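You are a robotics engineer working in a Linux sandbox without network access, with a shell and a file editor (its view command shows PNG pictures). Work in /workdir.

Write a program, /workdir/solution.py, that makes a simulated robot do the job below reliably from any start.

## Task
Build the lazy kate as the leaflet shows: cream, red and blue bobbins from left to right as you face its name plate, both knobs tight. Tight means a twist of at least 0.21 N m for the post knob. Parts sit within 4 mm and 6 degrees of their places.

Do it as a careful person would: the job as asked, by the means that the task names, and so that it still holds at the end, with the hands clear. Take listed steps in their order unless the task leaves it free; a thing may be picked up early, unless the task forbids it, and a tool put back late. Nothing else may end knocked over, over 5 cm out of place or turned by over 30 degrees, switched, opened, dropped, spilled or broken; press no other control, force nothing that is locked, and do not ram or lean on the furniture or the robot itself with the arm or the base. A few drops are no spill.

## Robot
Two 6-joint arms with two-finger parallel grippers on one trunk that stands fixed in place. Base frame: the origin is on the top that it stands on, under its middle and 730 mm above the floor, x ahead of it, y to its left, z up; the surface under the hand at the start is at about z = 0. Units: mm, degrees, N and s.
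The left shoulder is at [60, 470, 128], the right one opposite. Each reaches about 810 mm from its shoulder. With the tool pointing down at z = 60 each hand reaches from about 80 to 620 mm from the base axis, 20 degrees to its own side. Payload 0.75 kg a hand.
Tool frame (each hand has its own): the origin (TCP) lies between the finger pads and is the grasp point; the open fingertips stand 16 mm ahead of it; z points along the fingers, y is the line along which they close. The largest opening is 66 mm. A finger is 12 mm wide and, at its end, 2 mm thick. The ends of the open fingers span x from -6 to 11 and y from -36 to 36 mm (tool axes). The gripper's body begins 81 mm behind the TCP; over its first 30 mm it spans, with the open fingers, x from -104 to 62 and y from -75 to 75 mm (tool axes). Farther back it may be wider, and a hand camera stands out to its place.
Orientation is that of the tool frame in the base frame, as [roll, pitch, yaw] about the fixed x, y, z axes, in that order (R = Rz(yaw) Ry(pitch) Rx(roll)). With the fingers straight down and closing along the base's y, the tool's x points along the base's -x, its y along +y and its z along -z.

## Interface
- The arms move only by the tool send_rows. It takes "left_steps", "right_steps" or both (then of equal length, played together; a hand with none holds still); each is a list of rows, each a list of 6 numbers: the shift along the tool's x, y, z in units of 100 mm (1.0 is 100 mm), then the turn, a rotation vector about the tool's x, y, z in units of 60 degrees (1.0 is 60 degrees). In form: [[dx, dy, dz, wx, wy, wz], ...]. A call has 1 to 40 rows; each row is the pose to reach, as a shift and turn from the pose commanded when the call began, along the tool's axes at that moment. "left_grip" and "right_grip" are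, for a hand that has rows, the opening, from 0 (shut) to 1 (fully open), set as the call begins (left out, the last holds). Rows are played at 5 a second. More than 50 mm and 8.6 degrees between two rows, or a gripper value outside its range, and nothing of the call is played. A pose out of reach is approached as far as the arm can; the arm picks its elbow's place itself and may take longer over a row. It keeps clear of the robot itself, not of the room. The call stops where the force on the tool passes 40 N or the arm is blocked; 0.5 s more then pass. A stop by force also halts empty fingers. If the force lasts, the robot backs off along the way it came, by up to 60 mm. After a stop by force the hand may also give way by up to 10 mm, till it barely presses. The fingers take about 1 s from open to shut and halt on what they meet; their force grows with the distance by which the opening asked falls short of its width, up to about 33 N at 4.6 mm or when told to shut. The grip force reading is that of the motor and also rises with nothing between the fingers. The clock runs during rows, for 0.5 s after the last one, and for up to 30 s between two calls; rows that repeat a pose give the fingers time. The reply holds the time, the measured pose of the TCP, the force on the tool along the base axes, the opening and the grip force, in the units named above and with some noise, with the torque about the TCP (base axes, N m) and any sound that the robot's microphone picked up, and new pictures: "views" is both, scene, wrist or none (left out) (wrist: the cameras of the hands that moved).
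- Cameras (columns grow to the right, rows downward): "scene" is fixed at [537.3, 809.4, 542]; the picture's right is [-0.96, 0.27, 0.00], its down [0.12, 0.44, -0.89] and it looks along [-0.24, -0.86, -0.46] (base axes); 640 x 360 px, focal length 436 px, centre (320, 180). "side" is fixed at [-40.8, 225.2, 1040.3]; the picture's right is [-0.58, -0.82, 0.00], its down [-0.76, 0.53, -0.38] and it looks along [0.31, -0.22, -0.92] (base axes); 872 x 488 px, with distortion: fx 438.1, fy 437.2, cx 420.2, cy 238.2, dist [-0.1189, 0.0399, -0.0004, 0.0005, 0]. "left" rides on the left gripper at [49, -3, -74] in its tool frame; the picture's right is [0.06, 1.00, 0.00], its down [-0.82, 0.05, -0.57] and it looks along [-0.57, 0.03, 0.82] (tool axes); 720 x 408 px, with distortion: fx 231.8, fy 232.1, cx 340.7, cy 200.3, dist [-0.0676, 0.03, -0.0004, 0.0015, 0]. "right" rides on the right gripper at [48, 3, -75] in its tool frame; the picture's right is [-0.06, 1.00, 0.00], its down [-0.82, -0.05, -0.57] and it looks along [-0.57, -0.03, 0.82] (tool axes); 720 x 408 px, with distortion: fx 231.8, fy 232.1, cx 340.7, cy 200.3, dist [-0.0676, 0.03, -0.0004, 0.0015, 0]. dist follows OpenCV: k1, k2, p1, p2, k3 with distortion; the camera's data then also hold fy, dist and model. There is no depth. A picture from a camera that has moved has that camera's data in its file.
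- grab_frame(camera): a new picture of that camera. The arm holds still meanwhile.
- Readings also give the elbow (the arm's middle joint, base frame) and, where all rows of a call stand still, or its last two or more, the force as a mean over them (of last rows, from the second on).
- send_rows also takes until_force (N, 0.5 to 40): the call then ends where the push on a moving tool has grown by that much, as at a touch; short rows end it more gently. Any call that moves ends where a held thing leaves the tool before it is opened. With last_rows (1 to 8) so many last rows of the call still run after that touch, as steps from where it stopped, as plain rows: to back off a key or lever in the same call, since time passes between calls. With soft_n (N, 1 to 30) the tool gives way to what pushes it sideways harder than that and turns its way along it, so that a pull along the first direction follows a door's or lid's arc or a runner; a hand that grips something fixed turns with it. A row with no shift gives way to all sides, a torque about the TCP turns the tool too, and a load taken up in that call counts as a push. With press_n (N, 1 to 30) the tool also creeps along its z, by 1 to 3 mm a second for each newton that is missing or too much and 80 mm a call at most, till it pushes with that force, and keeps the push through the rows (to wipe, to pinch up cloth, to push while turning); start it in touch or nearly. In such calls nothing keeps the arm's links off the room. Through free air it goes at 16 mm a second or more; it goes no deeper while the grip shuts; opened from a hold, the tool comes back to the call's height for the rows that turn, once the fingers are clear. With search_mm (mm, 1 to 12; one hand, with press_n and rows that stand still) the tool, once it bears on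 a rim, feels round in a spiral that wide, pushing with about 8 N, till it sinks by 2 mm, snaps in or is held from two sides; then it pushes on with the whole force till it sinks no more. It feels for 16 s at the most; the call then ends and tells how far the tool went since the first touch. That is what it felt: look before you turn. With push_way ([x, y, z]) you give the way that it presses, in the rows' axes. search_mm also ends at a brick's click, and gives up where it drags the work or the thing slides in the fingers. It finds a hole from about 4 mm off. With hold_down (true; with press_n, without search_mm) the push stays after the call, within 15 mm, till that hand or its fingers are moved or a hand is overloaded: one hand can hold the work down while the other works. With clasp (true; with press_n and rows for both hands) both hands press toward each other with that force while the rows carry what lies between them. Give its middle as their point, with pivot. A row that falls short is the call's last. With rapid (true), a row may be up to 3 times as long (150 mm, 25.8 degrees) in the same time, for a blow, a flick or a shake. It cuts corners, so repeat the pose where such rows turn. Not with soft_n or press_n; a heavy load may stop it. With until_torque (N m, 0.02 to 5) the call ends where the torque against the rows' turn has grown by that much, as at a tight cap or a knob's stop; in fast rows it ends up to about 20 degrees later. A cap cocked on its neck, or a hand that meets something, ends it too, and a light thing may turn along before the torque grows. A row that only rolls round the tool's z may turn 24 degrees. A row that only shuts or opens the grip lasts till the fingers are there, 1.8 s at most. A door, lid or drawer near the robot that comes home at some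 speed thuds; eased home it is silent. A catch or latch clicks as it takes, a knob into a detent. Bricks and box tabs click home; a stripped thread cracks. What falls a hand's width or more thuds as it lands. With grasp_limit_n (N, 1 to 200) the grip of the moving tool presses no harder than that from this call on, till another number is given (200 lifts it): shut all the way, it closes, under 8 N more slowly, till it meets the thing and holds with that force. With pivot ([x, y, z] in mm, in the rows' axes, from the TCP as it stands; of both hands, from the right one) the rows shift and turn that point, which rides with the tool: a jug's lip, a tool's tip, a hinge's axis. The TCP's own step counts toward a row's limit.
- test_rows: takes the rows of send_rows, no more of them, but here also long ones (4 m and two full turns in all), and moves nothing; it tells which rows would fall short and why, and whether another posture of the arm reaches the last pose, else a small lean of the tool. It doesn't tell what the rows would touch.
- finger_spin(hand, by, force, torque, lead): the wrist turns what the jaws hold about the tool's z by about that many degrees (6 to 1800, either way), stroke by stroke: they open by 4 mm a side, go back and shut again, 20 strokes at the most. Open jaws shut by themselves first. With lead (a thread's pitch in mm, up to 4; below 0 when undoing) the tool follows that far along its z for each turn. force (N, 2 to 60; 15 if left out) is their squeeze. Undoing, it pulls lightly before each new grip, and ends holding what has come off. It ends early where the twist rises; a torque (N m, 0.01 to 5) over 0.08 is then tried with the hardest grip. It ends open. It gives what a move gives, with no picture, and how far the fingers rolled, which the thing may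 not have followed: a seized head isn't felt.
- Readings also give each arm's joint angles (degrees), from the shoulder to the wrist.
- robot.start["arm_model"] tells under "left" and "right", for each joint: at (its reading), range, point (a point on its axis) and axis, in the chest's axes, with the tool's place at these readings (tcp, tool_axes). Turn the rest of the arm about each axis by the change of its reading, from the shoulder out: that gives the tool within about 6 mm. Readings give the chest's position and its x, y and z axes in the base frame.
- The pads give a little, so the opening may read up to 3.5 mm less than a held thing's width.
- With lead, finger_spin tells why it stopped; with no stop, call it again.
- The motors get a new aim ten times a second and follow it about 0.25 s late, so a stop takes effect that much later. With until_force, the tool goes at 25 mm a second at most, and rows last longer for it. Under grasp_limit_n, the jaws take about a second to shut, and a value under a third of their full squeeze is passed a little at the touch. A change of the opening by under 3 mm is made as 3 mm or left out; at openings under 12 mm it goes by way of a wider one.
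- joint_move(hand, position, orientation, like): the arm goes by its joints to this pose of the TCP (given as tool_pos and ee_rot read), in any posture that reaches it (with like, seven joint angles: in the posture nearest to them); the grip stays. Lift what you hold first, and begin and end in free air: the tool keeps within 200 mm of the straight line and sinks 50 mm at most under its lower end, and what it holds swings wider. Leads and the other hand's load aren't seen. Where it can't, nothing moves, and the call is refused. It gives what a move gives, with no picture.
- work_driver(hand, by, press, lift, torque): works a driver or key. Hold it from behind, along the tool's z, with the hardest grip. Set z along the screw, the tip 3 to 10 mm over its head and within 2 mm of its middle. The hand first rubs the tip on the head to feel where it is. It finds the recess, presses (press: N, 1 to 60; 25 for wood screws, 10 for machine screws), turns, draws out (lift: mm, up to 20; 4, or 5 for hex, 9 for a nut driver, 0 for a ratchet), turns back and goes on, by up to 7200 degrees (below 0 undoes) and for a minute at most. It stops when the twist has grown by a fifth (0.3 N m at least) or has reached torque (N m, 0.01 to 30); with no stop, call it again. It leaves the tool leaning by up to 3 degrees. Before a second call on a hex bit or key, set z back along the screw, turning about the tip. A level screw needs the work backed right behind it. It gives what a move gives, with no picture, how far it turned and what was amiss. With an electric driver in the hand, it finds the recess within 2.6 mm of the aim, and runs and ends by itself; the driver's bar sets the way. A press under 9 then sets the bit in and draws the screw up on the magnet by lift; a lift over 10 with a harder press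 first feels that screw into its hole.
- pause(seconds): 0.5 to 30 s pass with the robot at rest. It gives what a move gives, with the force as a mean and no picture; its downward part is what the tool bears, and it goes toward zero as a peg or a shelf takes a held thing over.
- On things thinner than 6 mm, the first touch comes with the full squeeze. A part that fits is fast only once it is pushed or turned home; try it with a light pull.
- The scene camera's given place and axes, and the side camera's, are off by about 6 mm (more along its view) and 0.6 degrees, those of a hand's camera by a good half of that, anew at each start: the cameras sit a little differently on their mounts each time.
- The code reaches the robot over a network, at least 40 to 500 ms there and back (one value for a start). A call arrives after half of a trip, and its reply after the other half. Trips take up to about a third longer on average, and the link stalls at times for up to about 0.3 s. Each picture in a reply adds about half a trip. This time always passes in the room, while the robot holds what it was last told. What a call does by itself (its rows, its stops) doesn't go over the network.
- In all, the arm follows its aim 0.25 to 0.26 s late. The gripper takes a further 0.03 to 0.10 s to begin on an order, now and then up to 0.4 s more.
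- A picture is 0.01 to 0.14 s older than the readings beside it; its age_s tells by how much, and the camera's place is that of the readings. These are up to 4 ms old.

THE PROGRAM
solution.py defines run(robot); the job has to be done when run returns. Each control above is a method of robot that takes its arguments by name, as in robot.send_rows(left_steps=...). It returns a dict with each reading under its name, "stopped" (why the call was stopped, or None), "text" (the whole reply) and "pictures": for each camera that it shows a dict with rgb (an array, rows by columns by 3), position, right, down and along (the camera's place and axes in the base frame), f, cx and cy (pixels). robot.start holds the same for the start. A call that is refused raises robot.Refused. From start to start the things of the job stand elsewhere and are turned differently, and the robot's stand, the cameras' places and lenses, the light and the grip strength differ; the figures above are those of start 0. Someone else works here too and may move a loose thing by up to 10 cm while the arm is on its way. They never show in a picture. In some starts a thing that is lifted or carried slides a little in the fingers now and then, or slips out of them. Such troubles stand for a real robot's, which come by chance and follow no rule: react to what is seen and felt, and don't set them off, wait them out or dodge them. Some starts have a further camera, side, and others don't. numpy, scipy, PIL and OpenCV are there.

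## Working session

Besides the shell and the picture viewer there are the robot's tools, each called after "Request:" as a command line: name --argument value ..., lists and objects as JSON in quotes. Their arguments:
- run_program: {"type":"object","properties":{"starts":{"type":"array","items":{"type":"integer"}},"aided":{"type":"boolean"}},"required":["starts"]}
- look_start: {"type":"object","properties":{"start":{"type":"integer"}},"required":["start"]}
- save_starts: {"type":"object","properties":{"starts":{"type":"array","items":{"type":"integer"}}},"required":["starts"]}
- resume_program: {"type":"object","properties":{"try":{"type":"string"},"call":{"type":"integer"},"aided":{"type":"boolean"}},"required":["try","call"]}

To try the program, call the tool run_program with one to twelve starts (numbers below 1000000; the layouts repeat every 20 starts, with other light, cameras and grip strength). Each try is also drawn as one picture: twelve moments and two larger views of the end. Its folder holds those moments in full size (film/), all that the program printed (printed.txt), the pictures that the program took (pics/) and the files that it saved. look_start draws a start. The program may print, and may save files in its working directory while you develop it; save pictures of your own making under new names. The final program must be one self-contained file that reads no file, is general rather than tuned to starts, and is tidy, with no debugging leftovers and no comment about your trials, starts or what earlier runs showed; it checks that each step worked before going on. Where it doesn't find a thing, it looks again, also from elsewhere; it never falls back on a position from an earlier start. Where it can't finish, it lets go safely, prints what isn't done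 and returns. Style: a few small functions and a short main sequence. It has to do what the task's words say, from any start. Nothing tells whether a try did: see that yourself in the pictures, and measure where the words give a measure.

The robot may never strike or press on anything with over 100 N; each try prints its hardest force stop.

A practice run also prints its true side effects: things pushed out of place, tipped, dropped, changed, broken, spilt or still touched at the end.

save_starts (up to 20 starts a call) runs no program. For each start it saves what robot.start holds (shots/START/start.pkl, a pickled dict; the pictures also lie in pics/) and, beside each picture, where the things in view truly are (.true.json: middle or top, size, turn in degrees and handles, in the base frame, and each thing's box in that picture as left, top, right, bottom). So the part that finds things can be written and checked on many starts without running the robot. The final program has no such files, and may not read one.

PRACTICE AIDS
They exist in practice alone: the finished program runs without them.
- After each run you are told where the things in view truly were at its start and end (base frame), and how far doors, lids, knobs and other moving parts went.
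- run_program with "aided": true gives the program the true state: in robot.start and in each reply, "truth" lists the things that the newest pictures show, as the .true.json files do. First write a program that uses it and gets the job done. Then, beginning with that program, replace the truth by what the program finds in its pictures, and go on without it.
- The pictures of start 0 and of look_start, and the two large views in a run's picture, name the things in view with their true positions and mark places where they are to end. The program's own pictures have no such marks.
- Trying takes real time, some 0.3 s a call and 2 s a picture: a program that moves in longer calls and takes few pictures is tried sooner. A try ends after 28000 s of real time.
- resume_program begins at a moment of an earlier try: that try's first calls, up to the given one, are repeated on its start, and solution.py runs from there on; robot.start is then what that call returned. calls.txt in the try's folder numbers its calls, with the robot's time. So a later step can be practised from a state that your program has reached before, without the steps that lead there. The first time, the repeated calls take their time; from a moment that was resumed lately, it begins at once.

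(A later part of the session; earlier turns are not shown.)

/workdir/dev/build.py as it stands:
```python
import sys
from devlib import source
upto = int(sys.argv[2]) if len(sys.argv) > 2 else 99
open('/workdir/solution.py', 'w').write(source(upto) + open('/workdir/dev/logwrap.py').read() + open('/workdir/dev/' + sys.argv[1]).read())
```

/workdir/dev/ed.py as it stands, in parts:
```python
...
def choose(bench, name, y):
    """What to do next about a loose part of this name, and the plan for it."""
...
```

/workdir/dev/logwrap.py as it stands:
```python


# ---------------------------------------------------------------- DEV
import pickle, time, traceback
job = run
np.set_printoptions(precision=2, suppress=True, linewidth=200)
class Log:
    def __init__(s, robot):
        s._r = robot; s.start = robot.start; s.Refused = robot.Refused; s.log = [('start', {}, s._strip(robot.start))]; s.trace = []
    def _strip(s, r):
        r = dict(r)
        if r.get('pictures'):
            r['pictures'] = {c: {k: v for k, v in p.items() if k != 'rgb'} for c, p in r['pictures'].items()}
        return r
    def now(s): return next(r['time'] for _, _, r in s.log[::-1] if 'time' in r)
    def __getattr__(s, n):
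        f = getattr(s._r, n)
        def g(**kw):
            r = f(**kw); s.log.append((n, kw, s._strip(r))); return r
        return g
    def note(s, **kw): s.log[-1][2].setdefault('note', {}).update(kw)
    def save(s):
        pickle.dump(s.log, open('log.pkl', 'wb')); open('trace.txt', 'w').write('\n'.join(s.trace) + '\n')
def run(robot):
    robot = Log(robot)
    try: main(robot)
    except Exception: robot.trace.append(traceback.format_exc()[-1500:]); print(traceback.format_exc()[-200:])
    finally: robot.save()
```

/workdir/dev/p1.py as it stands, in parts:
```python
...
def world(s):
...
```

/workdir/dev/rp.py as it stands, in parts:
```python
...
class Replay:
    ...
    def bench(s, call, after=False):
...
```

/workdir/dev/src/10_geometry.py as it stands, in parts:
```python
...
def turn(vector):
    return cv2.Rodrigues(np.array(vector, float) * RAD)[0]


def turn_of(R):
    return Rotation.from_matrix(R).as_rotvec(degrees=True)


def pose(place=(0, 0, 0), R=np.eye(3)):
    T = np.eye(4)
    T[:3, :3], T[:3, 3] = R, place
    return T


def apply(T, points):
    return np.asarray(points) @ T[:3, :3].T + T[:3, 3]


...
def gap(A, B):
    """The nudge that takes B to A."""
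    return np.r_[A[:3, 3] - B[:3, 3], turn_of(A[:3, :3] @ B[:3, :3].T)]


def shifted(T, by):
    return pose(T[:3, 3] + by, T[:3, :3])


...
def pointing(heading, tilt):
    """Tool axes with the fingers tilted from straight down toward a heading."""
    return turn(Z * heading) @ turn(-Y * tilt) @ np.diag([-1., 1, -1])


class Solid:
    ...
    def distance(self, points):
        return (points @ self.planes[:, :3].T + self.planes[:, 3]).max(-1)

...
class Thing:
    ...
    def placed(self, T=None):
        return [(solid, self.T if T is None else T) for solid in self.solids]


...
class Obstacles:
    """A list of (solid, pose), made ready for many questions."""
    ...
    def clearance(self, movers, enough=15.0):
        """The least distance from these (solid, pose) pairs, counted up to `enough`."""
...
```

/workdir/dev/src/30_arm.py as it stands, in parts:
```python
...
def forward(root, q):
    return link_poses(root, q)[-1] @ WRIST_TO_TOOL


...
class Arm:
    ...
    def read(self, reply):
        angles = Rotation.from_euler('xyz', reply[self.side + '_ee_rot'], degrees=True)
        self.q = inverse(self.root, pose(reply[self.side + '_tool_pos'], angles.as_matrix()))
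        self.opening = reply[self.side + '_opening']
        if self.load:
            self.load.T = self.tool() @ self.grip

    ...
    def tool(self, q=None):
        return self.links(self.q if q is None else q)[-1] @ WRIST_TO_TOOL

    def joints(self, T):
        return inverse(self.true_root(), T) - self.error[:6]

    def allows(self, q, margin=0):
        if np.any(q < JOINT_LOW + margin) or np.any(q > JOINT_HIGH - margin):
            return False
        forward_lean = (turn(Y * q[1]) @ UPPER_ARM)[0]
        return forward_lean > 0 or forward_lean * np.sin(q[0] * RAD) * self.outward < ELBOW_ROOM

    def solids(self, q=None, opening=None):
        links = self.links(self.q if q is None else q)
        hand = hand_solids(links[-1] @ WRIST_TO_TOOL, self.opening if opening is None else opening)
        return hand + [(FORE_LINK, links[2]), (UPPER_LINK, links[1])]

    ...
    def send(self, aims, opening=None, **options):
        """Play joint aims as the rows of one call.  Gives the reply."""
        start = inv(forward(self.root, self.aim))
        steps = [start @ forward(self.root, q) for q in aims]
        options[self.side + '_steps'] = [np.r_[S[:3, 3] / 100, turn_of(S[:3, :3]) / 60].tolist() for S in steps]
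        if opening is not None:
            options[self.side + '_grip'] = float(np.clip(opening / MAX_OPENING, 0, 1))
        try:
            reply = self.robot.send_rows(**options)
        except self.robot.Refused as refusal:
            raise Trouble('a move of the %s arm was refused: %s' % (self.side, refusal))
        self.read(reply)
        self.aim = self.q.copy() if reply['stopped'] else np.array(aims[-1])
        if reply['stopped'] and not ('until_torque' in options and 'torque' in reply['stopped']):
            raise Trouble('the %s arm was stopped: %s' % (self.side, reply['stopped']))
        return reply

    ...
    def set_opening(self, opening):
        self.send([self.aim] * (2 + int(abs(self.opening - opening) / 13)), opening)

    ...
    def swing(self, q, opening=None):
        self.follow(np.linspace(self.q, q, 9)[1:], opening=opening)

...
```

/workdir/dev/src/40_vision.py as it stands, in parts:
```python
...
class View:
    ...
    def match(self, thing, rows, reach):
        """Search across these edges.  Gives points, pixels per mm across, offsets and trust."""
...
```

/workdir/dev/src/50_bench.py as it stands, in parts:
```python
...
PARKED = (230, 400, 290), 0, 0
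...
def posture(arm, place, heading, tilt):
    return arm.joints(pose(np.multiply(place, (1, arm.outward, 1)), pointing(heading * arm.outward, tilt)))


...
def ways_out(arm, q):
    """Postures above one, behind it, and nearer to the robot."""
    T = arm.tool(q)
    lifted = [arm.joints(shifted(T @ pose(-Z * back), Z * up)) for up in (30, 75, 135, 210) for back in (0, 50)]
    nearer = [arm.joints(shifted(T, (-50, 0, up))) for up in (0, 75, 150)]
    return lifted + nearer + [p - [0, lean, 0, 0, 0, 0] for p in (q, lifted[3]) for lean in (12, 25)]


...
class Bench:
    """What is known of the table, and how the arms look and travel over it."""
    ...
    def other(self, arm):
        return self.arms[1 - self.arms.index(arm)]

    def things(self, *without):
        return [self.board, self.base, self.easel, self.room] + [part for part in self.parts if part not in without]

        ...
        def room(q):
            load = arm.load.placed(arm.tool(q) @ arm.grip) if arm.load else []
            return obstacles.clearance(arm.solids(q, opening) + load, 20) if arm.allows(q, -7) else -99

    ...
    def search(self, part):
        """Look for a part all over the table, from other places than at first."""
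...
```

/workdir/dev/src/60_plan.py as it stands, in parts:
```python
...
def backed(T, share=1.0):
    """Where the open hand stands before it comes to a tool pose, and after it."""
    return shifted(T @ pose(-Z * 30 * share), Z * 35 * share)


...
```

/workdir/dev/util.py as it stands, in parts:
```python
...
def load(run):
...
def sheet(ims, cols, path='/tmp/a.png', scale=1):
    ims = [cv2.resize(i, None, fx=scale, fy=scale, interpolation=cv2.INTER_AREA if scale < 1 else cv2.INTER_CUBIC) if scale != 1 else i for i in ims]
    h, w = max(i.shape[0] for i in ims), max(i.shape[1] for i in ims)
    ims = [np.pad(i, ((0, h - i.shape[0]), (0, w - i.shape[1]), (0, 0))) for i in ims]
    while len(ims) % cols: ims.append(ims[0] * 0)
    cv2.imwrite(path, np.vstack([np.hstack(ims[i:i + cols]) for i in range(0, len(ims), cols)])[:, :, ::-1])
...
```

```bash
cd /workdir/dev; export OMP_NUM_THREADS=1; cat > t20.py <<'E'
from rp import *
def near(b, arm, q, opening=None):
    named = [(t.name + str(i), pair) for t in b.things(arm.load) for i, pair in enumerate(t.placed())] + [('robot', p) for p in b.other(arm).solids()]
    S = arm.solids(q, opening) + (arm.load.placed(arm.tool(q) @ arm.grip) if arm.load else [])
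    d = sorted((Obstacles([pair]).clearance([s], 20), n, k) for n, pair in named for k, s in enumerate(S))[:3]
    return ('' if arm.allows(q, -7) else 'LIMIT %s ' % q.round()) + ' '.join('%s/%d:%.1f' % (n, k, c) for c, n, k in d if c < 20)
if __name__ == '__main__':
    R = Replay(sys.argv[1]); b = R.bench(int(sys.argv[2])); arm = b.arms[sys.argv[3] == 'r']
    print(arm.q, arm.tool()[:3, 3], arm.tool()[:3, 2], arm.load and arm.load.T[:3, 3], near(b, arm, arm.q))
    for q in ways_out(arm, arm.q):
        print((arm.tool(q) - arm.tool())[:3, 3].round(), near(b, arm, q), ' | ', [near(b, arm, arm.q + (q - arm.q) * s).split(' ')[0] for s in (0.15, 0.3, 0.5, .75)])
E
python3 t20.py 016_start86 63 r; python3 t20.py 016_start43 426 r; python3 - <<'E'
from rp import *
R = Replay('016_start64')
for i in list(range(578, 587)) + list(range(606, 617)):
    n, kw, r = R.L[i]
    if 'right_joint angles' in r: print(i, np.round(r['right_joint angles']), r['right_elbow'], np.round(r['right_tool_pos']), np.round(r['right_ft_force']), (r['stopped'] or '')[:90])
E
```

```text
[ 19.33  37.74  70.32  33.45  75.55 -77.07] [ 512.21 -200.28   66.72] [-0.18  0.5  -0.85] [510.04 -72.82  53.27] easel2/10:5.9 easel0/10:6.8
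[ 0. -0. 30.] easel0/10:-7.0 easel2/10:9.2  |  ['easel0/10:2.3', 'easel0/10:-2.1', 'easel0/10:-6.7', 'easel0/10:-7.7']
[  9. -25.  72.] easel0/10:5.3  |  ['easel0/10:-4.4', 'easel0/10:-11.4', 'easel0/10:-11.2', 'easel0/10:-3.8']
[ 0. -0. 75.] easel0/10:14.5  |  ['easel0/10:-4.5', 'easel0/10:-8.7', 'easel0/10:-6.9', 'easel0/10:2.8']
[  9. -25. 117.]   |  ['easel0/10:-9.6', 'easel0/10:-11.2', 'easel0/10:-0.5', 'easel0/10:14.6']
[  0.   0. 135.]   |  ['easel0/10:-10.3', 'easel0/10:-8.4', 'easel0/10:7.6', '']
[  9. -25. 177.]   |  ['easel0/10:-13.7', 'easel0/10:-5.8', 'easel0/10:11.5', '']
[ -0.  -0. 210.] LIMIT [ 19.  47.  12.  37. 117. -49.] room6/9:19.3  |  ['easel0/10:-17.3', 'easel0/10:-3.5', '', 'room6/9:19.8']
[-10. -31. 239.] LIMIT [ 16.  44.  12.  38. 121. -49.]   |  ['easel0/10:-15.3', 'easel0/10:2.6', '', '']
[-50.  -0.   0.] rod0/4:2.1 rod0/4:3.8  |  ['easel0/10:7.7', 'easel0/10:7.8', 'easel0/10:16.4', 'rod0/4:12.5']
[-50.  -0.  75.]   |  ['easel0/10:-0.9', 'easel0/10:6.1', 'easel0/10:16.4', '']
[-50.  -0. 150.]   |  ['easel0/10:-2.6', 'easel0/10:6.8', '', '']
[  2.   1. 109.]   |  ['easel0/10:-9.4', 'easel0/10:-8.6', 'easel0/10:0.5', 'easel0/10:16.6']
[-21.  -7. 224.]   |  ['easel0/10:-8.7', 'easel0/10:7.3', '', '']
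[-13. -31. 223.]   |  ['easel0/10:-9.8', 'easel0/10:5.5', '', '']
[-59. -45. 329.]   |  ['easel0/10:-2.3', '', '', '']
[ 51.1   43.65  56.88   2.47  50.86 -22.87] [459.85  31.18  76.51] [ 0.25  0.41 -0.88] [461.55  31.41  60.24] easel0/10:0.8 room6/9:19.8
[-0. -0. 30.] easel0/10:-14.2  |  ['easel0/10:-3.4', 'easel0/10:-7.5', 'easel0/10:-13.1', 'easel0/10:-13.8']
[-12. -21.  74.] easel0/10:19.6  |  ['easel0/10:-9.4', 'easel0/10:-11.2', 'easel0/10:-8.0', 'easel0/10:5.7']
[-0.  0. 75.] easel0/10:10.5  |  ['easel0/10:-9.6', 'easel0/10:-14.5', 'easel0/10:-13.1', 'easel0/10:-1.5']
[-12. -21. 119.]   |  ['easel0/10:-13.4', 'easel0/10:-11.6', 'easel0/10:4.6', '']
[ -0.  -0. 135.] room6/9:18.4  |  ['easel0/10:-16.1', 'easel0/10:-13.9', 'easel0/10:2.0', 'room6/9:18.7']
[-12. -21. 179.]   |  ['easel0/10:-15.8', 'easel0/10:-3.8', 'easel0/10:19.3', 'room6/9:19.9']
[-18. -22. 193.] LIMIT [ 51.  47.  12.   1.  92. -19.] room6/9:18.7  |  ['easel0/10:-16.0', 'easel0/10:-1.3', 'room6/9:18.8', 'room6/9:18.9']
[-32. -44. 232.] LIMIT [ 51.  43.  12.   2.  97. -19.]   |  ['easel0/10:-14.4', 'easel0/10:8.2', 'room6/9:19.9', 'room6/9:20.0']
[-50.  -0.  -0.] red bobbin0/4:-11.8 red bobbin2/4:-8.1 rod0/4:4.6  |  ['easel0/10:1.2', 'easel0/10:1.7', 'red', 'red']
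[-50.  -0.  75.]   |  ['easel0/10:-6.8', 'easel0/10:-0.3', 'easel0/10:9.7', '']
[-50.  -0. 150.]   |  ['easel0/10:-8.4', 'easel0/10:3.0', '', '']
[ -1.  -3. 134.]   |  ['easel0/10:-13.4', 'easel0/10:-6.7', 'easel0/10:12.9', '']
[-23. -30. 276.]   |  ['easel0/10:-5.5', '', '', '']
[-29. -42. 246.]   |  ['easel0/10:-9.3', 'easel0/10:17.5', '', '']
[-67. -87. 373.]   |  ['easel0/10:6.5', '', '', '']
578 [51. -6.  0. 69. -1. 99. 24.] [77.0, -449.0, 433.0] [ 288. -196.  378.] [-1. -2. -3.] 
579 [100.  -9.   0. 143. -25.  80. -50.] [58.0, -457.0, 433.9] [ 118. -330.   71.] [-0.  2. -1.] 
581 [ 99.  -3.   0. 148. -28.  70. -45.] [53.0, -424.9, 430.0] [ 130. -341.   33.] [-1.  0.  2.] 
582 [ 99.  -3.   0. 148. -28.  70. -45.] [53.0, -424.9, 430.0] [ 130. -342.   32.] [-0.  1.  2.] 
583 [ 99.  -3.   0. 149. -28.  70. -45.] [53.0, -424.9, 430.0] [ 130. -342.   32.] [-2.  0.  1.] 
584 [ 99.  -3.   0. 149. -28.  70. -45.] [53.0, -424.9, 430.0] [ 130. -342.   32.] [-0.  0.  1.] 
585 [ 99.  -2.   0. 149. -29.  70. -45.] [52.8, -423.8, 430.1] [ 131. -342.   32.] [-1.  0.  3.] 
586 [ 99.  -2.   0. 149. -29.  70. -45.] [52.8, -423.8, 430.1] [ 131. -342.   32.] [-0.  0.  0.] 
606 [ 49.  -4.   0.  66.  -1. 100.  22.] [85.9, -440.0, 430.9] [ 302. -196.  384.] [-1. -2. -3.] 
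607 [ 93. -20.   0. 145. -19.  79. -58.] [63.0, -519.1, 430.1] [ 116. -344.   86.] [1. 2. 0.] 
609 [ 93. -20.   0. 146. -19.  79. -58.] [63.0, -519.1, 430.1] [ 117. -346.   84.] [0. 1. 1.] 
610 [ 93. -21.   0. 145. -18.  80. -58.] [62.9, -523.0, 428.9] [ 116. -347.   87.] [-1.  0. -1.] 
611 [ 93. -22.   0. 145. -18.  81. -58.] [63.1, -530.1, 428.0] [ 116. -346.   92.] [0. 1. 1.] 
612 [ 93. -23.   0. 145. -18.  81. -58.] [62.8, -533.9, 426.9] [ 115. -347.   94.] [-1.  1.  0.] 
613 [ 93. -23.   0. 145. -18.  81. -58.] [62.8, -533.9, 426.9] [ 115. -348.   94.] [0. 1. 0.] 
614 [ 93. -23.   0. 145. -18.  81. -59.] [62.8, -533.9, 426.9] [ 114. -348.   93.] [-1.  1.  0.] 
615 [40. 19.  0. 41. -6. 98. 35.] [178.0, -370.0, 392.0] [ 447. -171.  359.] [-3. -3. -4.] 
616 [ 34. -44.   0. 127.  14.  96.  44.] [-77.0, -561.1, 386.0] [ 145. -357.  227.] [ 0.  0. -2.] stopped in row 15 (right hand): the arm was blocked (upper arm on something outside); the 
```

View /workdir/runs/016_start64/film.png

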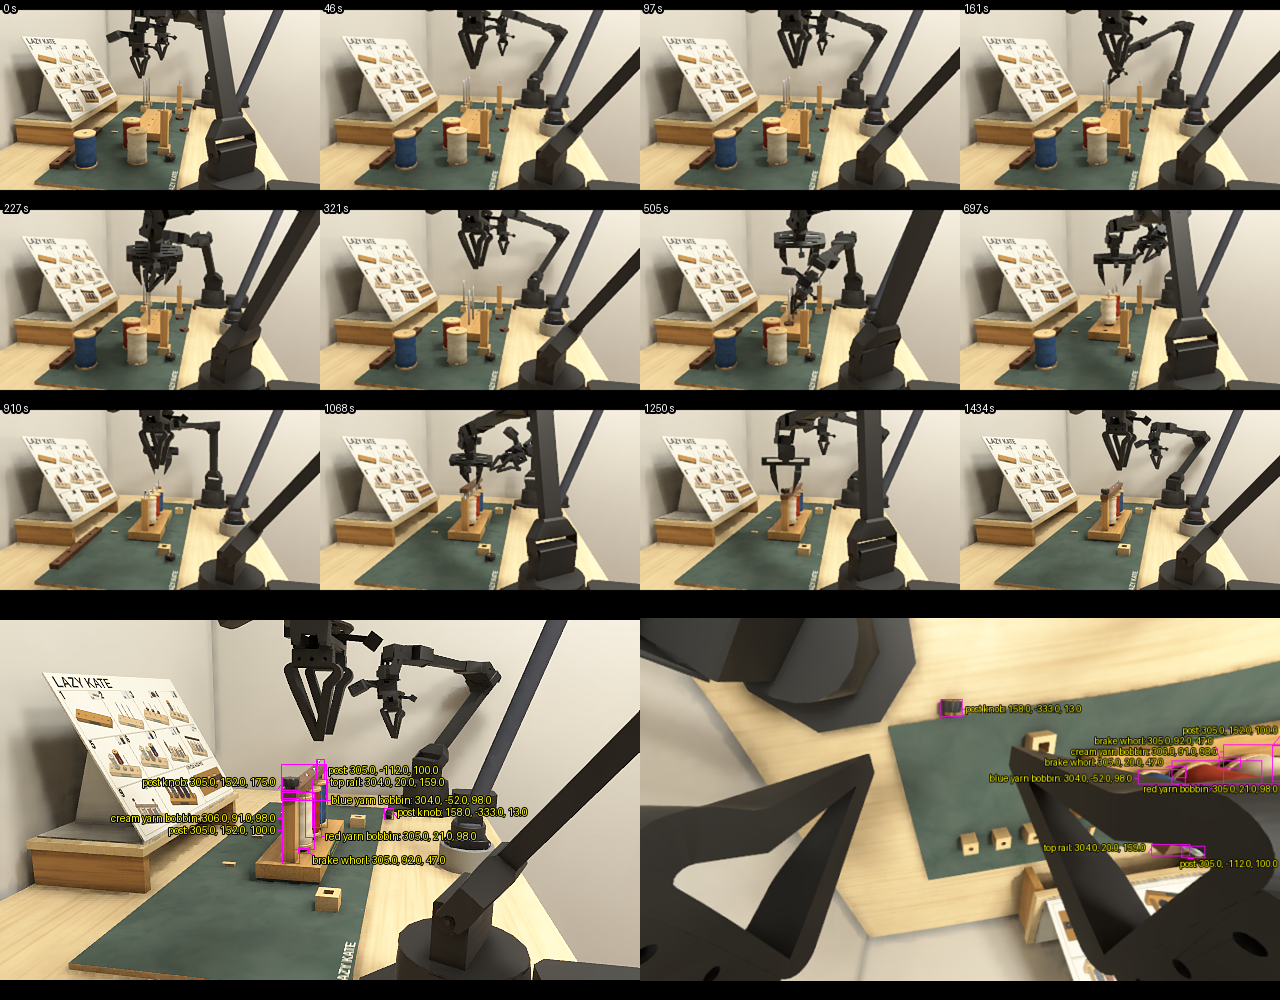

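```bash
cd /workdir/dev; export OMP_NUM_THREADS=1; python3 - <<'E'
from rp import *
from t20 import near
R = Replay('016_start64')
for i in (579, 581, 582, 607, 609, 614, 615):
    n, kw, r = R.L[i]
    print(i, r['text'][:330].replace('\n', ' | '), [k for k in r if 'left' not in k and 'right' not in k])
b = R.bench(577); a = b.arms[1]
act, pl = choose(b, 'knob', -132)
T = pl.take.T @ pl.grasp
for P in (backed(T), backed(T, .2), T):
    q = a.joints(P); print(q.round(), P[:3, 3].round(), P[:3, 2].round(2), near(b, a, q, pl.take.opening))
import glob, re, collections
C = collections.Counter()
for d in glob.glob('/workdir/runs/01[126]*/log.pkl'):
    for i, (n, kw, r) in enumerate(pickle.load(open(d, 'rb'))):
        if n == 'send_rows':
            t = r['text'].split('\n')[0]
            C[re.sub(r'[-\d.]+', 'N', t)[:200]] += 1
            if 'short' in t or 'reach' in t: print(d[14:25], i, end='; ')
for k, v in C.most_common(): print(v, k)
E
```

```text
579 time: 1322.8 | left_tool_pos: [214.9, 405.0, 289.5] | left_ee_rot: [-179.8, -1.7, 174.1] | left_ft_force: [0.9, -0.2, -0.5] | left_wrist_torque: [-0.02, -0.06, 0.02] | left_opening: 66.1 | left_finger_force: 0.0 | left_joint angles: [22.1, -33.5, 0.0, 108.4, 0.7, 106.7, 16.3] | left_elbow: [-48.0, 514.0, 411.0] | right_tool_pos: [118.4, -329.5, 7 ['stopped', 'text', 'time', 'chest position', 'chest axes', 'pictures']
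581 time: 1325.8 | left_tool_pos: [214.8, 404.9, 289.4] | left_ee_rot: [-179.8, -1.7, 174.1] | left_ft_force: [0.4, -0.3, 0.1] | left_wrist_torque: [0.01, -0.01, 0.03] | left_opening: 66.1 | left_finger_force: 0.0 | left_joint angles: [22.1, -33.6, 0.0, 108.5, 0.7, 106.7, 16.3] | left_elbow: [-48.0, 514.0, 411.0] | right_tool_pos: [129.9, -341.4, 32. ['stopped', 'text', 'time', 'chest position', 'chest axes', 'pictures']
582 time: 1327.0 | left_tool_pos: [214.7, 404.9, 289.4] | left_ee_rot: [-179.8, -1.7, 174.1] | left_ft_force: [0.7, -0.3, -0.5] | left_wrist_torque: [0.02, -0.06, -0.01] | left_opening: 66.1 | left_finger_force: 0.0 | left_joint angles: [22.1, -33.6, 0.0, 108.5, 0.7, 106.7, 16.3] | left_elbow: [-48.0, 514.0, 411.0] | right_tool_pos: [130.3, -341.7, 3 ['stopped', 'text', 'time', 'chest position', 'chest axes', 'pictures']
607 time: 1409.8 | left_tool_pos: [213.7, 405.4, 289.5] | left_ee_rot: [-179.8, -1.6, 174.2] | left_ft_force: [0.2, -0.3, -0.2] | left_wrist_torque: [-0.04, 0.01, 0.03] | left_opening: 66.1 | left_finger_force: 0.1 | left_joint angles: [21.9, -33.8, 0.0, 108.6, 0.7, 106.8, 16.3] | left_elbow: [-48.8, 514.1, 410.0] | right_tool_pos: [116.3, -344.5, 85 ['stopped', 'text', 'time', 'chest position', 'chest axes', 'pictures']
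609 time: 1412.0 | left_tool_pos: [213.7, 405.4, 289.5] | left_ee_rot: [-179.8, -1.6, 174.3] | left_ft_force: [0.4, -0.1, -0.1] | left_wrist_torque: [0.0, 0.01, 0.03] | left_opening: 66.1 | left_finger_force: 0.1 | left_joint angles: [21.9, -33.8, 0.0, 108.6, 0.7, 106.8, 16.3] | left_elbow: [-48.8, 514.1, 410.0] | right_tool_pos: [117.0, -345.8, 83.5 ['stopped', 'text', 'time', 'chest position', 'chest axes', 'pictures']
614 time: 1423.3 | left_tool_pos: [213.7, 405.5, 289.5] | left_ee_rot: [-179.8, -1.6, 174.3] | left_ft_force: [0.0, -0.6, 0.2] | left_mean force: [0.09, 0.1, -0.05] | left_wrist_torque: [-0.01, -0.03, -0.01] | left_opening: 66.1 | left_finger_force: 0.2 | left_joint angles: [21.9, -33.8, 0.0, 108.6, 0.7, 106.8, 16.3] | left_elbow: [-48.8, 514.1, 410. ['stopped', 'text', 'time', 'chest position', 'chest axes', 'pictures', 'note']
615 time: 1430.2 | left_tool_pos: [213.7, 405.5, 289.5] | left_ee_rot: [-179.8, -1.6, 174.3] | left_ft_force: [0.7, -0.2, 1.3] | left_wrist_torque: [0.0, -0.01, 0.02] | left_opening: 66.1 | left_finger_force: 0.1 | left_joint angles: [21.9, -33.8, 0.0, 108.6, 0.7, 106.8, 16.3] | left_elbow: [-48.8, 514.1, 410.0] | right_tool_pos: [447.1, -171.1, 358. ['stopped', 'text', 'time', 'chest position', 'chest axes', 'pictures']
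[101. -10. 144. -24.  79. -50.] [ 130. -317.   75.] [ 0.59 -0.35 -0.73] 
[ 97.  -2. 149. -28.  68. -45.] [ 144. -326.   30.] [ 0.59 -0.35 -0.73] knob0/0:7.2 board0/0:8.5 board1/0:9.1
[ 96.   1. 150. -30.  65. -43.] [ 147. -328.   18.] [ 0.59 -0.35 -0.73] room0/0:-0.1 board0/0:2.2 board1/0:2.8
13568 time: N
```

```bash
cd /workdir/dev; export OMP_NUM_THREADS=1; python3 - <<'E'
from rp import *
R = Replay('016_start64')
import glob, re, collections
for i in (579, 581, 582, 607, 609, 614, 615):
    n, kw, r = R.L[i]
    print(i, len(kw['right_steps']), [l for l in r['text'].split('\n') if not re.match('(left|right)_|time|chest', l)])
C = collections.Counter(); where = collections.defaultdict(list)
for d in glob.glob('/workdir/runs/01[126]*/log.pkl'):
    for i, (n, kw, r) in enumerate(pickle.load(open(d, 'rb'))):
        if n == 'send_rows':
            for t in r['text'].split('\n'):
                if not re.match('(left|right)_|time|chest', t):
                    k = re.sub(r'[-\d.]+', 'N', t)[:260]; C[k] += 1; where[k].append(d[14:25] + ':%d' % i)
for k, v in C.most_common(): print(v, k, where[k][:5] if v < 40 else '')
E
```

```text
579 26 ["right joints allow a turn about the tool's z of: [220.0, -120.0]"]
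581 8 ["right hand out of reach, approached as far as the arm can: row 6 (row 6: the arm would meet the robot's body; short by 3.0 mm and 0.0 degrees)", "right joints allow a turn about the tool's z of: [0.0, 0.0]"]
582 2 ["right hand out of reach, approached as far as the arm can: row 1 (row 1: the arm would meet the robot's body; short by 8.0 mm and 0.0 degrees)", "right joints allow a turn about the tool's z of: [0.0, 0.0]"]
607 26 ["right hand out of reach, approached as far as the arm can: row 24 (row 24: the arm would meet the robot's body; short by 10.0 mm and 4.0 degrees)", "right joints allow a turn about the tool's z of: [0.0, -110.0]"]
609 8 ["right hand out of reach, approached as far as the arm can: row 2 (row 2: the arm would meet the robot's body; short by 10.0 mm and 1.0 degrees)", "right joints allow a turn about the tool's z of: [0.0, -110.0]"]
614 5 ["right joints allow a turn about the tool's z of: [230.0, -110.0]"]
615 29 ["right joints allow a turn about the tool's z of: [140.0, -210.0]"]
7211 right joints allow a turn about the tool's z of: [N, N] 
6357 left joints allow a turn about the tool's z of: [N, N] 
171 stops so far: N, the hardest at N N 
29 stopped in row N (right hand): the torque grew by the amount asked; the commanded pose is now the measured one ['012_start69:685', '016_start59:630', '016_start81:637', '016_start87:680', '012_start73:741']
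25 stopped in row N (left hand): the torque grew by the amount asked; the commanded pose is now the measured one ['012_start69:593', '016_start59:550', '016_start81:535', '016_start87:576', '012_start73:593']
9 right hand out of reach, approached as far as the arm can: row N (row N: the arm would meet the robot's body; short by N mm and N degrees) ['016_start64:581', '016_start64:582', '016_start64:583', '016_start64:584', '016_start64:607']
7 stopped in row N (right hand): the held thing left the tool; the commanded pose is now the measured one ['012_start61:667', '012_start61:782', '012_start50:666', '012_start67:46', '012_start67:653']
6 stopped in row N (left hand): the held thing left the tool; the commanded pose is now the measured one ['012_start69:490', '011_start40:136', '012_start50:739', '012_start48:512', '016_start77:423']
5 stopped in row N (right hand): the force on the tool passed its limit at N N (the readings are from after the stop); the commanded pose is now the measured one ['012_start50:707', '012_start50:710', '012_start50:713', '012_start48:642', '012_start48:646']
2 heard: thud ['012_start50:714', '012_start50:739']
1 right hand out of reach, approached as far as the arm can: row N (row N: the arm can't take that pose from this posture; short by N mm and N degrees) ['011_start49:690']
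1 stopped in row N (right hand): the arm was blocked (hand on something outside); the commanded pose is now the measured one ['012_start50:714']
1 the right upper arm leant on something, up to N N ['016_start64:616']
1 hardest press of base, trunk or arm so far: N N ['016_start64:616']
1 stops so far: N ['016_start64:616']
1 stopped in row N (right hand): the arm was blocked (upper arm on something outside); the commanded pose is now the measured one ['016_start64:616']
1 left hand out of reach, approached as far as the arm can: row N (row N: the arm would meet the robot's body; short by N mm and N degrees) ['012_start67:700']
```

```bash
cd /workdir/dev; export OMP_NUM_THREADS=1; cat > e4.py <<'E'
ROBOT = []
def say(*a): pass
def main(robot):
    b = Bench(robot); rng = np.random.default_rng(1); out = []
    for a in b.arms: a.swing(posture(a, *PARKED), 66); a.set_opening(45)
    for a in b.arms[::-1]:
        feet = Obstacles(b.room.placed()[1:7]); n = 0
        while n < (330 if a.side == 'right' else 120):
            T = pose((rng.uniform(60, 240), a.outward * (rng.uniform(200, 480) if n % 5 else rng.uniform(-50, 250)), rng.uniform(15, 170)), pointing(rng.uniform(-180, 180), rng.uniform(-20, 70)) @ turn(Z * rng.uniform(-40, 40)))
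            q = a.joints(T)
            if not a.allows(q, 2) or norm(gap(a.tool(q), T)) > 1: continue
            c = feet.clearance(a.solids(q), 70)
            if not -10 < c < 69: continue
            n += 1
            path = [a.aim + (q - a.aim) * s for s in (0.15, 0.3, 0.45, 0.6, 0.7, 0.78, 0.85, 0.9, 0.94, 0.97, 1)]
            start = inv(forward(a.root, a.aim)); steps = [start @ forward(a.root, p) for p in path]
            try: r = robot.test_rows(**{a.side + '_steps': [np.r_[S[:3, 3] / 100, turn_of(S[:3, :3]) / 60].tolist() for S in steps]})
            except robot.Refused as e: r = dict(text='REFUSED %s' % e)
            out.append((a.side, path, r['text']))
    pickle.dump(out, open('probe.pkl', 'wb')); print(list(r))
E
python3 build.py e4.py
```

```text
(no output)
```

Request:
run_program --starts '[64]'

```text
start 64: the program ran to its end; ended at 226 s after 454 calls; force stops 0; side effects: none; picture: runs/017_start64/film.png
truly, at the start (base frame, mm): steel rod middle [395.0, -205.0, 86.0], turned -90.0 degrees; brake whorl middle [181.0, 34.0, 14.0], turned -153.0 degrees; cream yarn bobbin middle [290.0, 315.0, 55.0], turned -90.0 degrees; steel rod middle [395.0, -265.0, 86.0], turned -90.0 degrees; brake whorl middle [195.0, -272.0, 14.0], turned -101.0 degrees; red yarn bobbin middle [331.0, 226.0, 55.0], turned -80.0 degrees; steel rod middle [395.0, -325.0, 86.0], turned -90.0 degrees; brake whorl middle [213.0, -112.0, 14.0], turned -103.0 degrees; blue yarn bobbin middle [416.0, 363.0, 55.0], turned 81.0 degrees; post middle [225.0, 250.0, 91.0], turned -90.0 degrees; post middle [225.0, -210.0, 91.0], turned -90.0 degrees; top rail middle [491.0, 249.0, 16.0], turned -89.0 degrees; post knob middle [201.0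, 293.0, 18.0], turned 33.0 degrees; post knob middle [157.0, -330.0, 13.0], turned 78.0 degrees; lazy kate base middle [305.0, 20.0, 26.0], turned -90.0 degrees; lazy kate kit board middle [335.0, 20.0, 19.0], turned -90.0 degrees
truly, at the end (base frame, mm): steel rod middle [395.0, -205.0, 86.0], turned -90.0 degrees; brake whorl middle [181.0, 34.0, 14.0], turned -153.0 degrees; cream yarn bobbin middle [290.0, 315.0, 55.0], turned -90.0 degrees; steel rod middle [395.0, -265.0, 86.0], turned -90.0 degrees; brake whorl middle [195.0, -272.0, 14.0], turned -101.0 degrees; red yarn bobbin middle [331.0, 226.0, 55.0], turned -80.0 degrees; steel rod middle [395.0, -325.0, 86.0], turned -90.0 degrees; brake whorl middle [213.0, -112.0, 14.0], turned -103.0 degrees; blue yarn bobbin middle [416.0, 363.0, 55.0], turned 81.0 degrees; post middle [225.0, 250.0, 91.0], turned -90.0 degrees; post middle [225.0, -210.0, 91.0], turned -90.0 degrees; top rail middle [491.0, 249.0, 16.0], turned -89.0 degrees; post knob middle [201.0, 293.0, 18.0], turned 33.0 degrees; post knob middle [157.0, -330.0, 13.0], turned 78.0 degrees
['stopped', 'text', 'left hand would fall short', 'pictures']
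```

```bash
cd /workdir/dev; export OMP_NUM_THREADS=1; cat > t21.py <<'E'
from p1 import *
import collections
P = pickle.load(open('/workdir/runs/017_start64/probe.pkl', 'rb'))
C = collections.Counter(re.sub(r'[-\d.]+', 'N', t)[:230] for _, _, t in P)
if len(sys.argv) > 1:
    for k, v in C.most_common(6): print(v, k)
    print([t for _, _, t in P if 'body' in t][:2])
E
python3 t21.py 1
```

```text
356 every row is in reach
19 right hand would fall short: row N, N, N, N, N (row N: joint N at its end (N is at the shoulder); short by N mm and N degrees; another posture of the arm reaches the last pose)
13 right hand would fall short: row N, N, N (row N: joint N at its end (N is at the shoulder); short by N mm and N degrees; another posture of the arm reaches the last pose)
12 right hand would fall short: row N, N, N, N, N, N (row N: joint N at its end (N is at the shoulder); short by N mm and N degrees; another posture of the arm reaches the last pose)
10 right hand would fall short: row N, N, N, N (row N: joint N at its end (N is at the shoulder); short by N mm and N degrees; another posture of the arm reaches the last pose)
6 right hand would fall short: row N, N (row N: joint N at its end (N is at the shoulder); short by N mm and N degrees; another posture of the arm reaches the last pose)
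["right hand would fall short: row 10, 11 (row 10: the arm would meet the robot's body; short by 11.0 mm and 7.0 degrees; no clear posture reaches the last pose from here)", "right hand would fall short: row 10, 11 (row 10: the arm would meet the robot's body; short by 8.0 mm and 5.0 degrees; no clear posture reaches the last pose from here)"]
```

```bash
cd /workdir/dev; export OMP_NUM_THREADS=1; cat >> t21.py <<'E'
b = world(4); names = ['trunk0', 'trunk1', 'plateL', 'plateR', 'colL', 'colR']
obs = [Obstacles([p]) for p in b.room.placed()[1:7]]
def desc(a, q):
    S = a.solids(q, 45)
    d = sorted((o.clearance([s], 80), n, k) for o, n in zip(obs, names) for k, s in enumerate(S))[:3]
    return d
rows = []; J = collections.Counter()
for side, path, t in P:
    a = b.arms[side == 'right']
    m = re.search(r'\(row (\d+): ([^;]*);', t)
    if not m: rows.append((False, desc(a, path[-1]), path[-1], side))
    elif 'body' in m[2]:
        k = int(m[1]) - 1; d = desc(a, path[k]); print(side[0], path[k].round(), a.tool(path[k])[:3, 3].round(), ' '.join('%s/%d:%.0f' % (n, k, c) for c, n, k in d), '| before', '%.0f' % desc(a, path[k - 1])[0][0], re.search('short by [^;)]*', t)[0])
    else:
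        J[m[2]] += 1
        if J[m[2]] < 5: print(m[2], path[int(m[1]) - 2].round(), path[int(m[1]) - 1].round())
print(J)
free = collections.defaultdict(list)
for _, d, q, side in rows: free[d[0][1][:-1] + '/%d' % d[0][2]].append(round(d[0][0]))
for k, v in sorted(free.items()): print(k, len(v), sorted(v)[:12])
R = __import__('rp').Replay('016_start64')
for i in (581, 582, 607, 609):
    a = b.arms[1]; a.read(R.L[i][2]); print(i, a.q.round(), ' '.join('%s/%d:%.0f' % (n, k, c) for c, n, k in desc(a, a.q)))
E
python3 t21.py | sed 's/  */ /g'
```

```text
joint 6 at its end (1 is at the shoulder) [ 31. 7. 117. 15. 99. -149.] [ 31. 8. 118. 16. 99. -154.]
joint 6 at its end (1 is at the shoulder) [ 67. -17. 120. -4. 94. -102.] [ 72. -16. 121. -5. 93. -116.]
r [ 54. -17. 144. 18. 85. -123.] [ 74. -345. 90.] colR/2:11 colR/3:12 colR/4:16 | before 14 short by 11.0 mm and 7.0 degrees
joint 6 at its end (1 is at the shoulder) [ 71. 26. 79. 3. 77. -107.] [ 72. 27. 78. 3. 76. -112.]
joint 6 at its end (1 is at the shoulder) [ 47. -5. 130. 1. 58. -134.] [ 48. -4. 130. 1. 57. -139.]
r [ -3. 4. 135. 12. 92. -127.] [ 189. -433. 74.] colR/2:20 plateR/0:22 colR/3:31 | before 23 short by 8.0 mm and 5.0 degrees
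r [ 31. -29. 147. 9. 75. -153.] [ 155. -377. 86.] colR/3:9 colR/4:17 colR/2:17 | before 12 short by 11.0 mm and 352.0 degrees
r [123. -21. 159. -38. 56. 99.] [ 79. -310. 36.] colR/4:-5 colR/1:10 colR/6:13 | before 0 short by 6.0 mm and 2.0 degrees
r [ 42. 21. 127. -2. 95. -144.] [ 169. -378. 42.] plateR/0:10 plateR/2:15 colR/9:30 | before 20 short by 5.0 mm and 185.0 degrees
r [106. 8. 137. -12. 100. 137.] [ 74. -364. 87.] colR/0:-5 colR/1:21 colR/2:23 | before 1 short by 8.0 mm and 6.0 degrees
r [ 19. -17. 151. -11. 59. -23.] [ 208. -453. 32.] plateR/2:2 colR/3:17 colR/4:21 | before 7 short by 6.0 mm and 1.0 degrees
r [ 25. -18. 153. 5. 52. -128.] [ 195. -391. 22.] plateR/2:5 colR/4:9 colR/3:16 | before 9 short by 11.0 mm and 6.0 degrees
r [ -5. -7. 141. 16. 94. -160.] [ 162. -425. 96.] colR/2:1 colR/3:9 colR/0:29 | before 5 short by 5.0 mm and 4.0 degrees
r [-34. 2. 136. 20. 100. 146.] [ 189. -476. 102.] colR/2:27 colR/3:33 colR/0:44 | before 36 short by 1.0 mm and 66.0 degrees
r [ 77. -6. 149. -33. 72. 118.] [ 187. -377. 48.] colR/4:9 plateR/0:14 colR/1:16 | before 15 short by 5.0 mm and 1.0 degrees
l [-33. -11. 139. 5. 85. 111.] [180. 416. 83.] colL/1:17 colL/0:18 plateL/2:31 | before 30 short by 3.0 mm and 2.0 degrees
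l [ -35. -24. 148. 4. 68. -143.] [184. 402. 65.] colL/5:14 colL/3:14 colL/4:16 | before 19 short by 4.0 mm and 2.0 degrees
l [-18. -18. 142. -13. 83. 127.] [166. 389. 89.] colL/1:17 colL/0:19 colL/4:20 | before 23 short by 9.0 mm and 6.0 degrees
l [-37. -31. 163. 20. 30. -10.] [228. 383. 30.] colL/6:13 plateL/1:24 colL/9:25 | before 18 short by 4.0 mm and 1.0 degrees
l [-32. -29. 150. -18. 70. -51.] [140. 352. 77.] colL/4:-2 colL/3:13 colL/2:15 | before 2 short by 4.0 mm and 1.0 degrees
Counter({'joint 6 at its end (1 is at the shoulder)': 78})
col/0 7 [-6, 0, 7, 7, 9, 22, 45]
col/1 5 [-8, 23, 37, 44, 45]
col/2 8 [0, 6, 17, 20, 22, 25, 31, 49]
col/3 5 [-1, 8, 22, 30, 34]
col/4 27 [-1, -1, 0, 0, 1, 6, 9, 11, 12, 12, 14, 15]
col/5 6 [2, 9, 20, 26, 35, 47]
col/6 7 [-7, 19, 25, 26, 28, 29, 35]
col/7 3 [2, 15, 31]
col/9 234 [17, 18, 18, 18, 18, 19, 19, 19, 20, 20, 20, 20]
plate/0 11 [16, 16, 20, 22, 23, 23, 39, 39, 40, 45, 45]
plate/1 7 [10, 21, 26, 40, 42, 45, 50]
plate/2 4 [19, 28, 31, 51]
plate/3 8 [21, 29, 30, 33, 42, 43, 44, 45]
plate/6 1 [45]
trunk/0 2 [-6, 18]
trunk/1 1 [28]
trunk/2 1 [12]
trunk/4 8 [10, 13, 19, 21, 27, 34, 43, 45]
trunk/5 4 [1, 25, 28, 32]
trunk/7 7 [11, 12, 15, 16, 25, 35, 42]
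581 [ 99. -3. 149. -28. 70. -45.] plateR/2:1 colR/4:14 colR/3:17
582 [ 99. -3. 149. -28. 70. -45.] plateR/2:1 colR/4:13 colR/3:17
607 [ 93. -21. 145. -19. 79. -58.] colR/4:12 colR/3:17 colR/2:22
609 [ 93. -21. 146. -19. 79. -58.] colR/4:11 colR/3:16 colR/2:20
```

```bash
cd /workdir/dev; export OMP_NUM_THREADS=1; cat > e4.py <<'E'
ROBOT = []
def say(*a): pass
def main(robot):
    b = Bench(robot); rng = np.random.default_rng(2); out = []
    for a in b.arms: a.swing(posture(a, *PARKED), 66)
    a = b.arms[1]
    feet = Obstacles(b.room.placed()[1:7])
    for heading in (70, -50):
      a.swing(posture(a, (250, 300, 290), -heading, 0))
      for opening in (66, 35):
        a.set_opening(opening); n = 0
        while n < 130:
            T = pose((rng.uniform(50, 220), a.outward * (rng.uniform(260, 480) if n % 6 else rng.uniform(-50, 200)), rng.uniform(12, 70)), pointing(rng.uniform(-180, 180), rng.uniform(-20, 70)) @ turn(Z * rng.uniform(-40, 40)))
            q = a.joints(T)
            if not a.allows(q, 2) or norm(gap(a.tool(q), T)) > 1 or norm(gap(T, a.tool())[3:]) > 130: continue
            c = feet.clearance(a.solids(q, opening), 70)
            if not -30 < c < 3: continue
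            q0 = a.joints(shifted(T, (T[:3, 3] - (a.root[:3, 3] if n % 6 else 0)) * (1, 1, 0) / norm((T[:3, 3] - (a.root[:3, 3] if n % 6 else 0))[:2]) * 60))
            if not a.allows(q0, 2): continue
            n += 1
            path = list(np.linspace(a.aim, q0, 9)[1:]) + list(np.linspace(q0, q, 33)[1:])
            start = inv(forward(a.root, a.aim)); steps = [start @ forward(a.root, p) for p in path]
            try: r = robot.test_rows(**{a.side + '_steps': [np.r_[S[:3, 3] / 100, turn_of(S[:3, :3]) / 60].tolist() for S in steps]})
            except robot.Refused as e: r = dict(text='REFUSED %s' % e)
            out.append((opening, path, r['text']))
    pickle.dump(out, open('probe.pkl', 'wb'))
E
python3 build.py e4.py
```

```text
(no output)
```

Request:
run_program --starts '[64]'

```text
start 64: the program ran to its end; ended at 277 s after 528 calls; force stops 0; side effects: none; picture: runs/018_start64/film.png
truly, at the start (base frame, mm): steel rod middle [395.0, -205.0, 86.0], turned -90.0 degrees; brake whorl middle [181.0, 34.0, 14.0], turned -153.0 degrees; cream yarn bobbin middle [290.0, 315.0, 55.0], turned -90.0 degrees; steel rod middle [395.0, -265.0, 86.0], turned -90.0 degrees; brake whorl middle [195.0, -272.0, 14.0], turned -101.0 degrees; red yarn bobbin middle [331.0, 226.0, 55.0], turned -80.0 degrees; steel rod middle [395.0, -325.0, 86.0], turned -90.0 degrees; brake whorl middle [213.0, -112.0, 14.0], turned -103.0 degrees; blue yarn bobbin middle [416.0, 363.0, 55.0], turned 81.0 degrees; post middle [225.0, 250.0, 91.0], turned -90.0 degrees; post middle [225.0, -210.0, 91.0], turned -90.0 degrees; top rail middle [491.0, 249.0, 16.0], turned -89.0 degrees; post knob middle [201.0, 293.0, 18.0], turned 33.0 degrees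; post knob middle [157.0, -330.0, 13.0], turned 78.0 degrees; lazy kate base middle [305.0, 20.0, 26.0], turned -90.0 degrees; lazy kate kit board middle [335.0, 20.0, 19.0], turned -90.0 degrees
truly, at the end (base frame, mm): steel rod middle [395.0, -205.0, 86.0], turned -90.0 degrees; brake whorl middle [181.0, 34.0, 14.0], turned -153.0 degrees; cream yarn bobbin middle [290.0, 315.0, 55.0], turned -90.0 degrees; steel rod middle [395.0, -265.0, 86.0], turned -90.0 degrees; brake whorl middle [195.0, -272.0, 14.0], turned -101.0 degrees; red yarn bobbin middle [331.0, 226.0, 55.0], turned -80.0 degrees; steel rod middle [395.0, -325.0, 86.0], turned -90.0 degrees; brake whorl middle [213.0, -112.0, 14.0], turned -103.0 degrees; blue yarn bobbin middle [416.0, 363.0, 55.0], turned 81.0 degrees; post middle [225.0, 250.0, 91.0], turned -90.0 degrees; post middle [225.0, -210.0, 91.0], turned -90.0 degrees; top rail middle [491.0, 249.0, 16.0], turned -89.0 degrees; post knob middle [201.0, 293.0, 18.0], turned 33.0 degrees; post knob middle [157.0, -330.0, 13.0], turned 78.0 degrees; lazy kate base middle [305.0, 20.0, 26.0], turned -90.0 degrees; lazy kate kit board middle [335.0, 20.0, 19.0], turned -90.0 degrees
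```

```bash
cd /workdir/dev; export OMP_NUM_THREADS=1; cat > t22.py <<'E'
from p1 import *
import collections
P = pickle.load(open('/workdir/runs/018_start64/probe.pkl', 'rb'))
b = world(4); a = b.arms[1]
names = ['trunk0', 'trunk1', 'plateL', 'plateR', 'colL', 'colR']
obs = [Obstacles([p]) for p in b.room.placed()[1:7]]
def desc(q, o): 
    S = a.solids(q, o); return sorted((ob.clearance([s], 80), n, k) for ob, n in zip(obs, names) for k, s in enumerate(S))[:2]
HIT, FREE, C = [], [], collections.Counter()
for o, path, t in P:
    m = re.search(r'\(row (\d+): ([^;]*);', t); C[m[2] if m else t[:30]] += 1
    if not m: FREE.append((o, path[-1]))
    elif 'body' in m[2]:
        k = int(m[1]) - 1; HIT.append((o, path[k], k)); FREE.append((o, path[k - 1]))
pickle.dump((HIT, FREE), open('/tmp/hf.pkl', 'wb'))
print(C)
G = collections.defaultdict(list)
for o, q, k in HIT:
    if k > 8:
        d = desc(q, o); G[(d[0][1], d[0][2] if d[0][2] > 3 else d[0][2] % 2, o)].append(round(d[0][0]))
for k, v in sorted(G.items()): print(k, len(v), np.percentile(v, [0, 10, 50, 90, 100]))
E
python3 t22.py
```

```text
Counter({"the arm would meet the robot's body": 330, 'every row is in reach': 130, 'joint 6 at its end (1 is at the shoulder)': 60})
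('colR', 0, 35) 2 [14. 14. 14. 14. 14.]
('colR', 0, 66) 2 [12.  12.3 13.5 14.7 15. ]
('colR', 1, 66) 10 [ 7.   8.8 13.  17.1 18. ]
('colR', 4, 35) 74 [-19.   -9.    0.   12.7  25. ]
('colR', 4, 66) 32 [-10.    0.    7.   13.9  16. ]
('colR', 5, 35) 4 [-15.  -12.   -4.5   7.2  12. ]
('colR', 5, 66) 8 [-22.  -17.1  -7.5   4.6  13. ]
('colR', 6, 35) 14 [-9.  -6.7  1.   8.   9. ]
('colR', 6, 66) 8 [-16.  -15.3   1.   12.6  14. ]
('plateR', 0, 35) 58 [-12.  -11.3  -2.    7.3  21. ]
('plateR', 0, 66) 97 [-12.   -5.4   3.   12.   21. ]
('plateR', 1, 35) 4 [-2.   0.7  8.5 15.6 18. ]
('plateR', 1, 66) 5 [1.  1.4 9.  9.  9. ]
('plateR', 6, 35) 1 [-10. -10. -10. -10. -10.]
('plateR', 6, 66) 2 [ 8.   8.3  9.5 10.7 11. ]
('trunk0', 1, 66) 1 [-23. -23. -23. -23. -23.]
('trunk0', 6, 35) 1 [-29. -29. -29. -29. -29.]
('trunk1', 5, 66) 1 [-30. -30. -30. -30. -30.]
('trunk1', 7, 66) 1 [-28. -28. -28. -28. -28.]
('trunk1', 8, 35) 1 [-29. -29. -29. -29. -29.]
```

```bash
cd /workdir/dev; export OMP_NUM_THREADS=1; cat > t23.py <<'E'
from p1 import *
HIT, FREE = pickle.load(open('/tmp/hf.pkl', 'rb'))
b = world(4); a = b.arms[1]
names = ['trunk0', 'trunk1', 'plateL', 'plateR', 'colL', 'colR']
obs = [Obstacles([p]) for p in b.room.placed()[1:7]]
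im = np.full((700, 1400, 3), 255, np.uint8)
def dot(x, y, c, off=0): cv2.circle(im, (int(off + x), int(y)), 3, c, -1)
for o, q, k in HIT:
    if k < 9: continue
    S = a.solids(q, o); d = sorted((ob.clearance([s], 80), n, j) for ob, n in zip(obs, names) for j, s in enumerate(S))[0]
    if d[1] not in ('plateR', 'colR'): continue
    sol, T = S[d[2]]; P = apply(T, sol.frame); r = b.room.placed()[1 + names.index(d[1])][0].distance(P); p = P[r.argmin()] - (60, -470, 0)
    c = (255, 0, 0) if d[2] in (0, 2) else (0, 160, 0) if d[2] in (1, 3) else (0, 0, 0) if d[2] == 4 else (255, 0, 255)
    if d[1] == 'plateR': c = (255, 0, 0) if o == 66 else (0, 0, 255)
    dot(250 + p[0] * 2.5, 450 - p[1] * 2.5, c); dot(norm(p[:2]) * 3.5, 650 - p[2] * 3.5, c, 700)
for r in (50, 100, 150): cv2.circle(im, (250, 450), int(r * 2.5), (200, 200, 200)); cv2.line(im, (700 + int(r * 3.5), 0), (700 + int(r * 3.5), 650), (200, 200, 200)); cv2.line(im, (700, 650 - int(r * 3.5)), (1400, 650 - int(r * 3.5)), (200, 200, 200))
cv2.line(im, (700, 650), (1400, 650), (0, 0, 0))
sheet([im], 1, scale=0.7)
E
python3 t23.py
```

```text
(no output)
```

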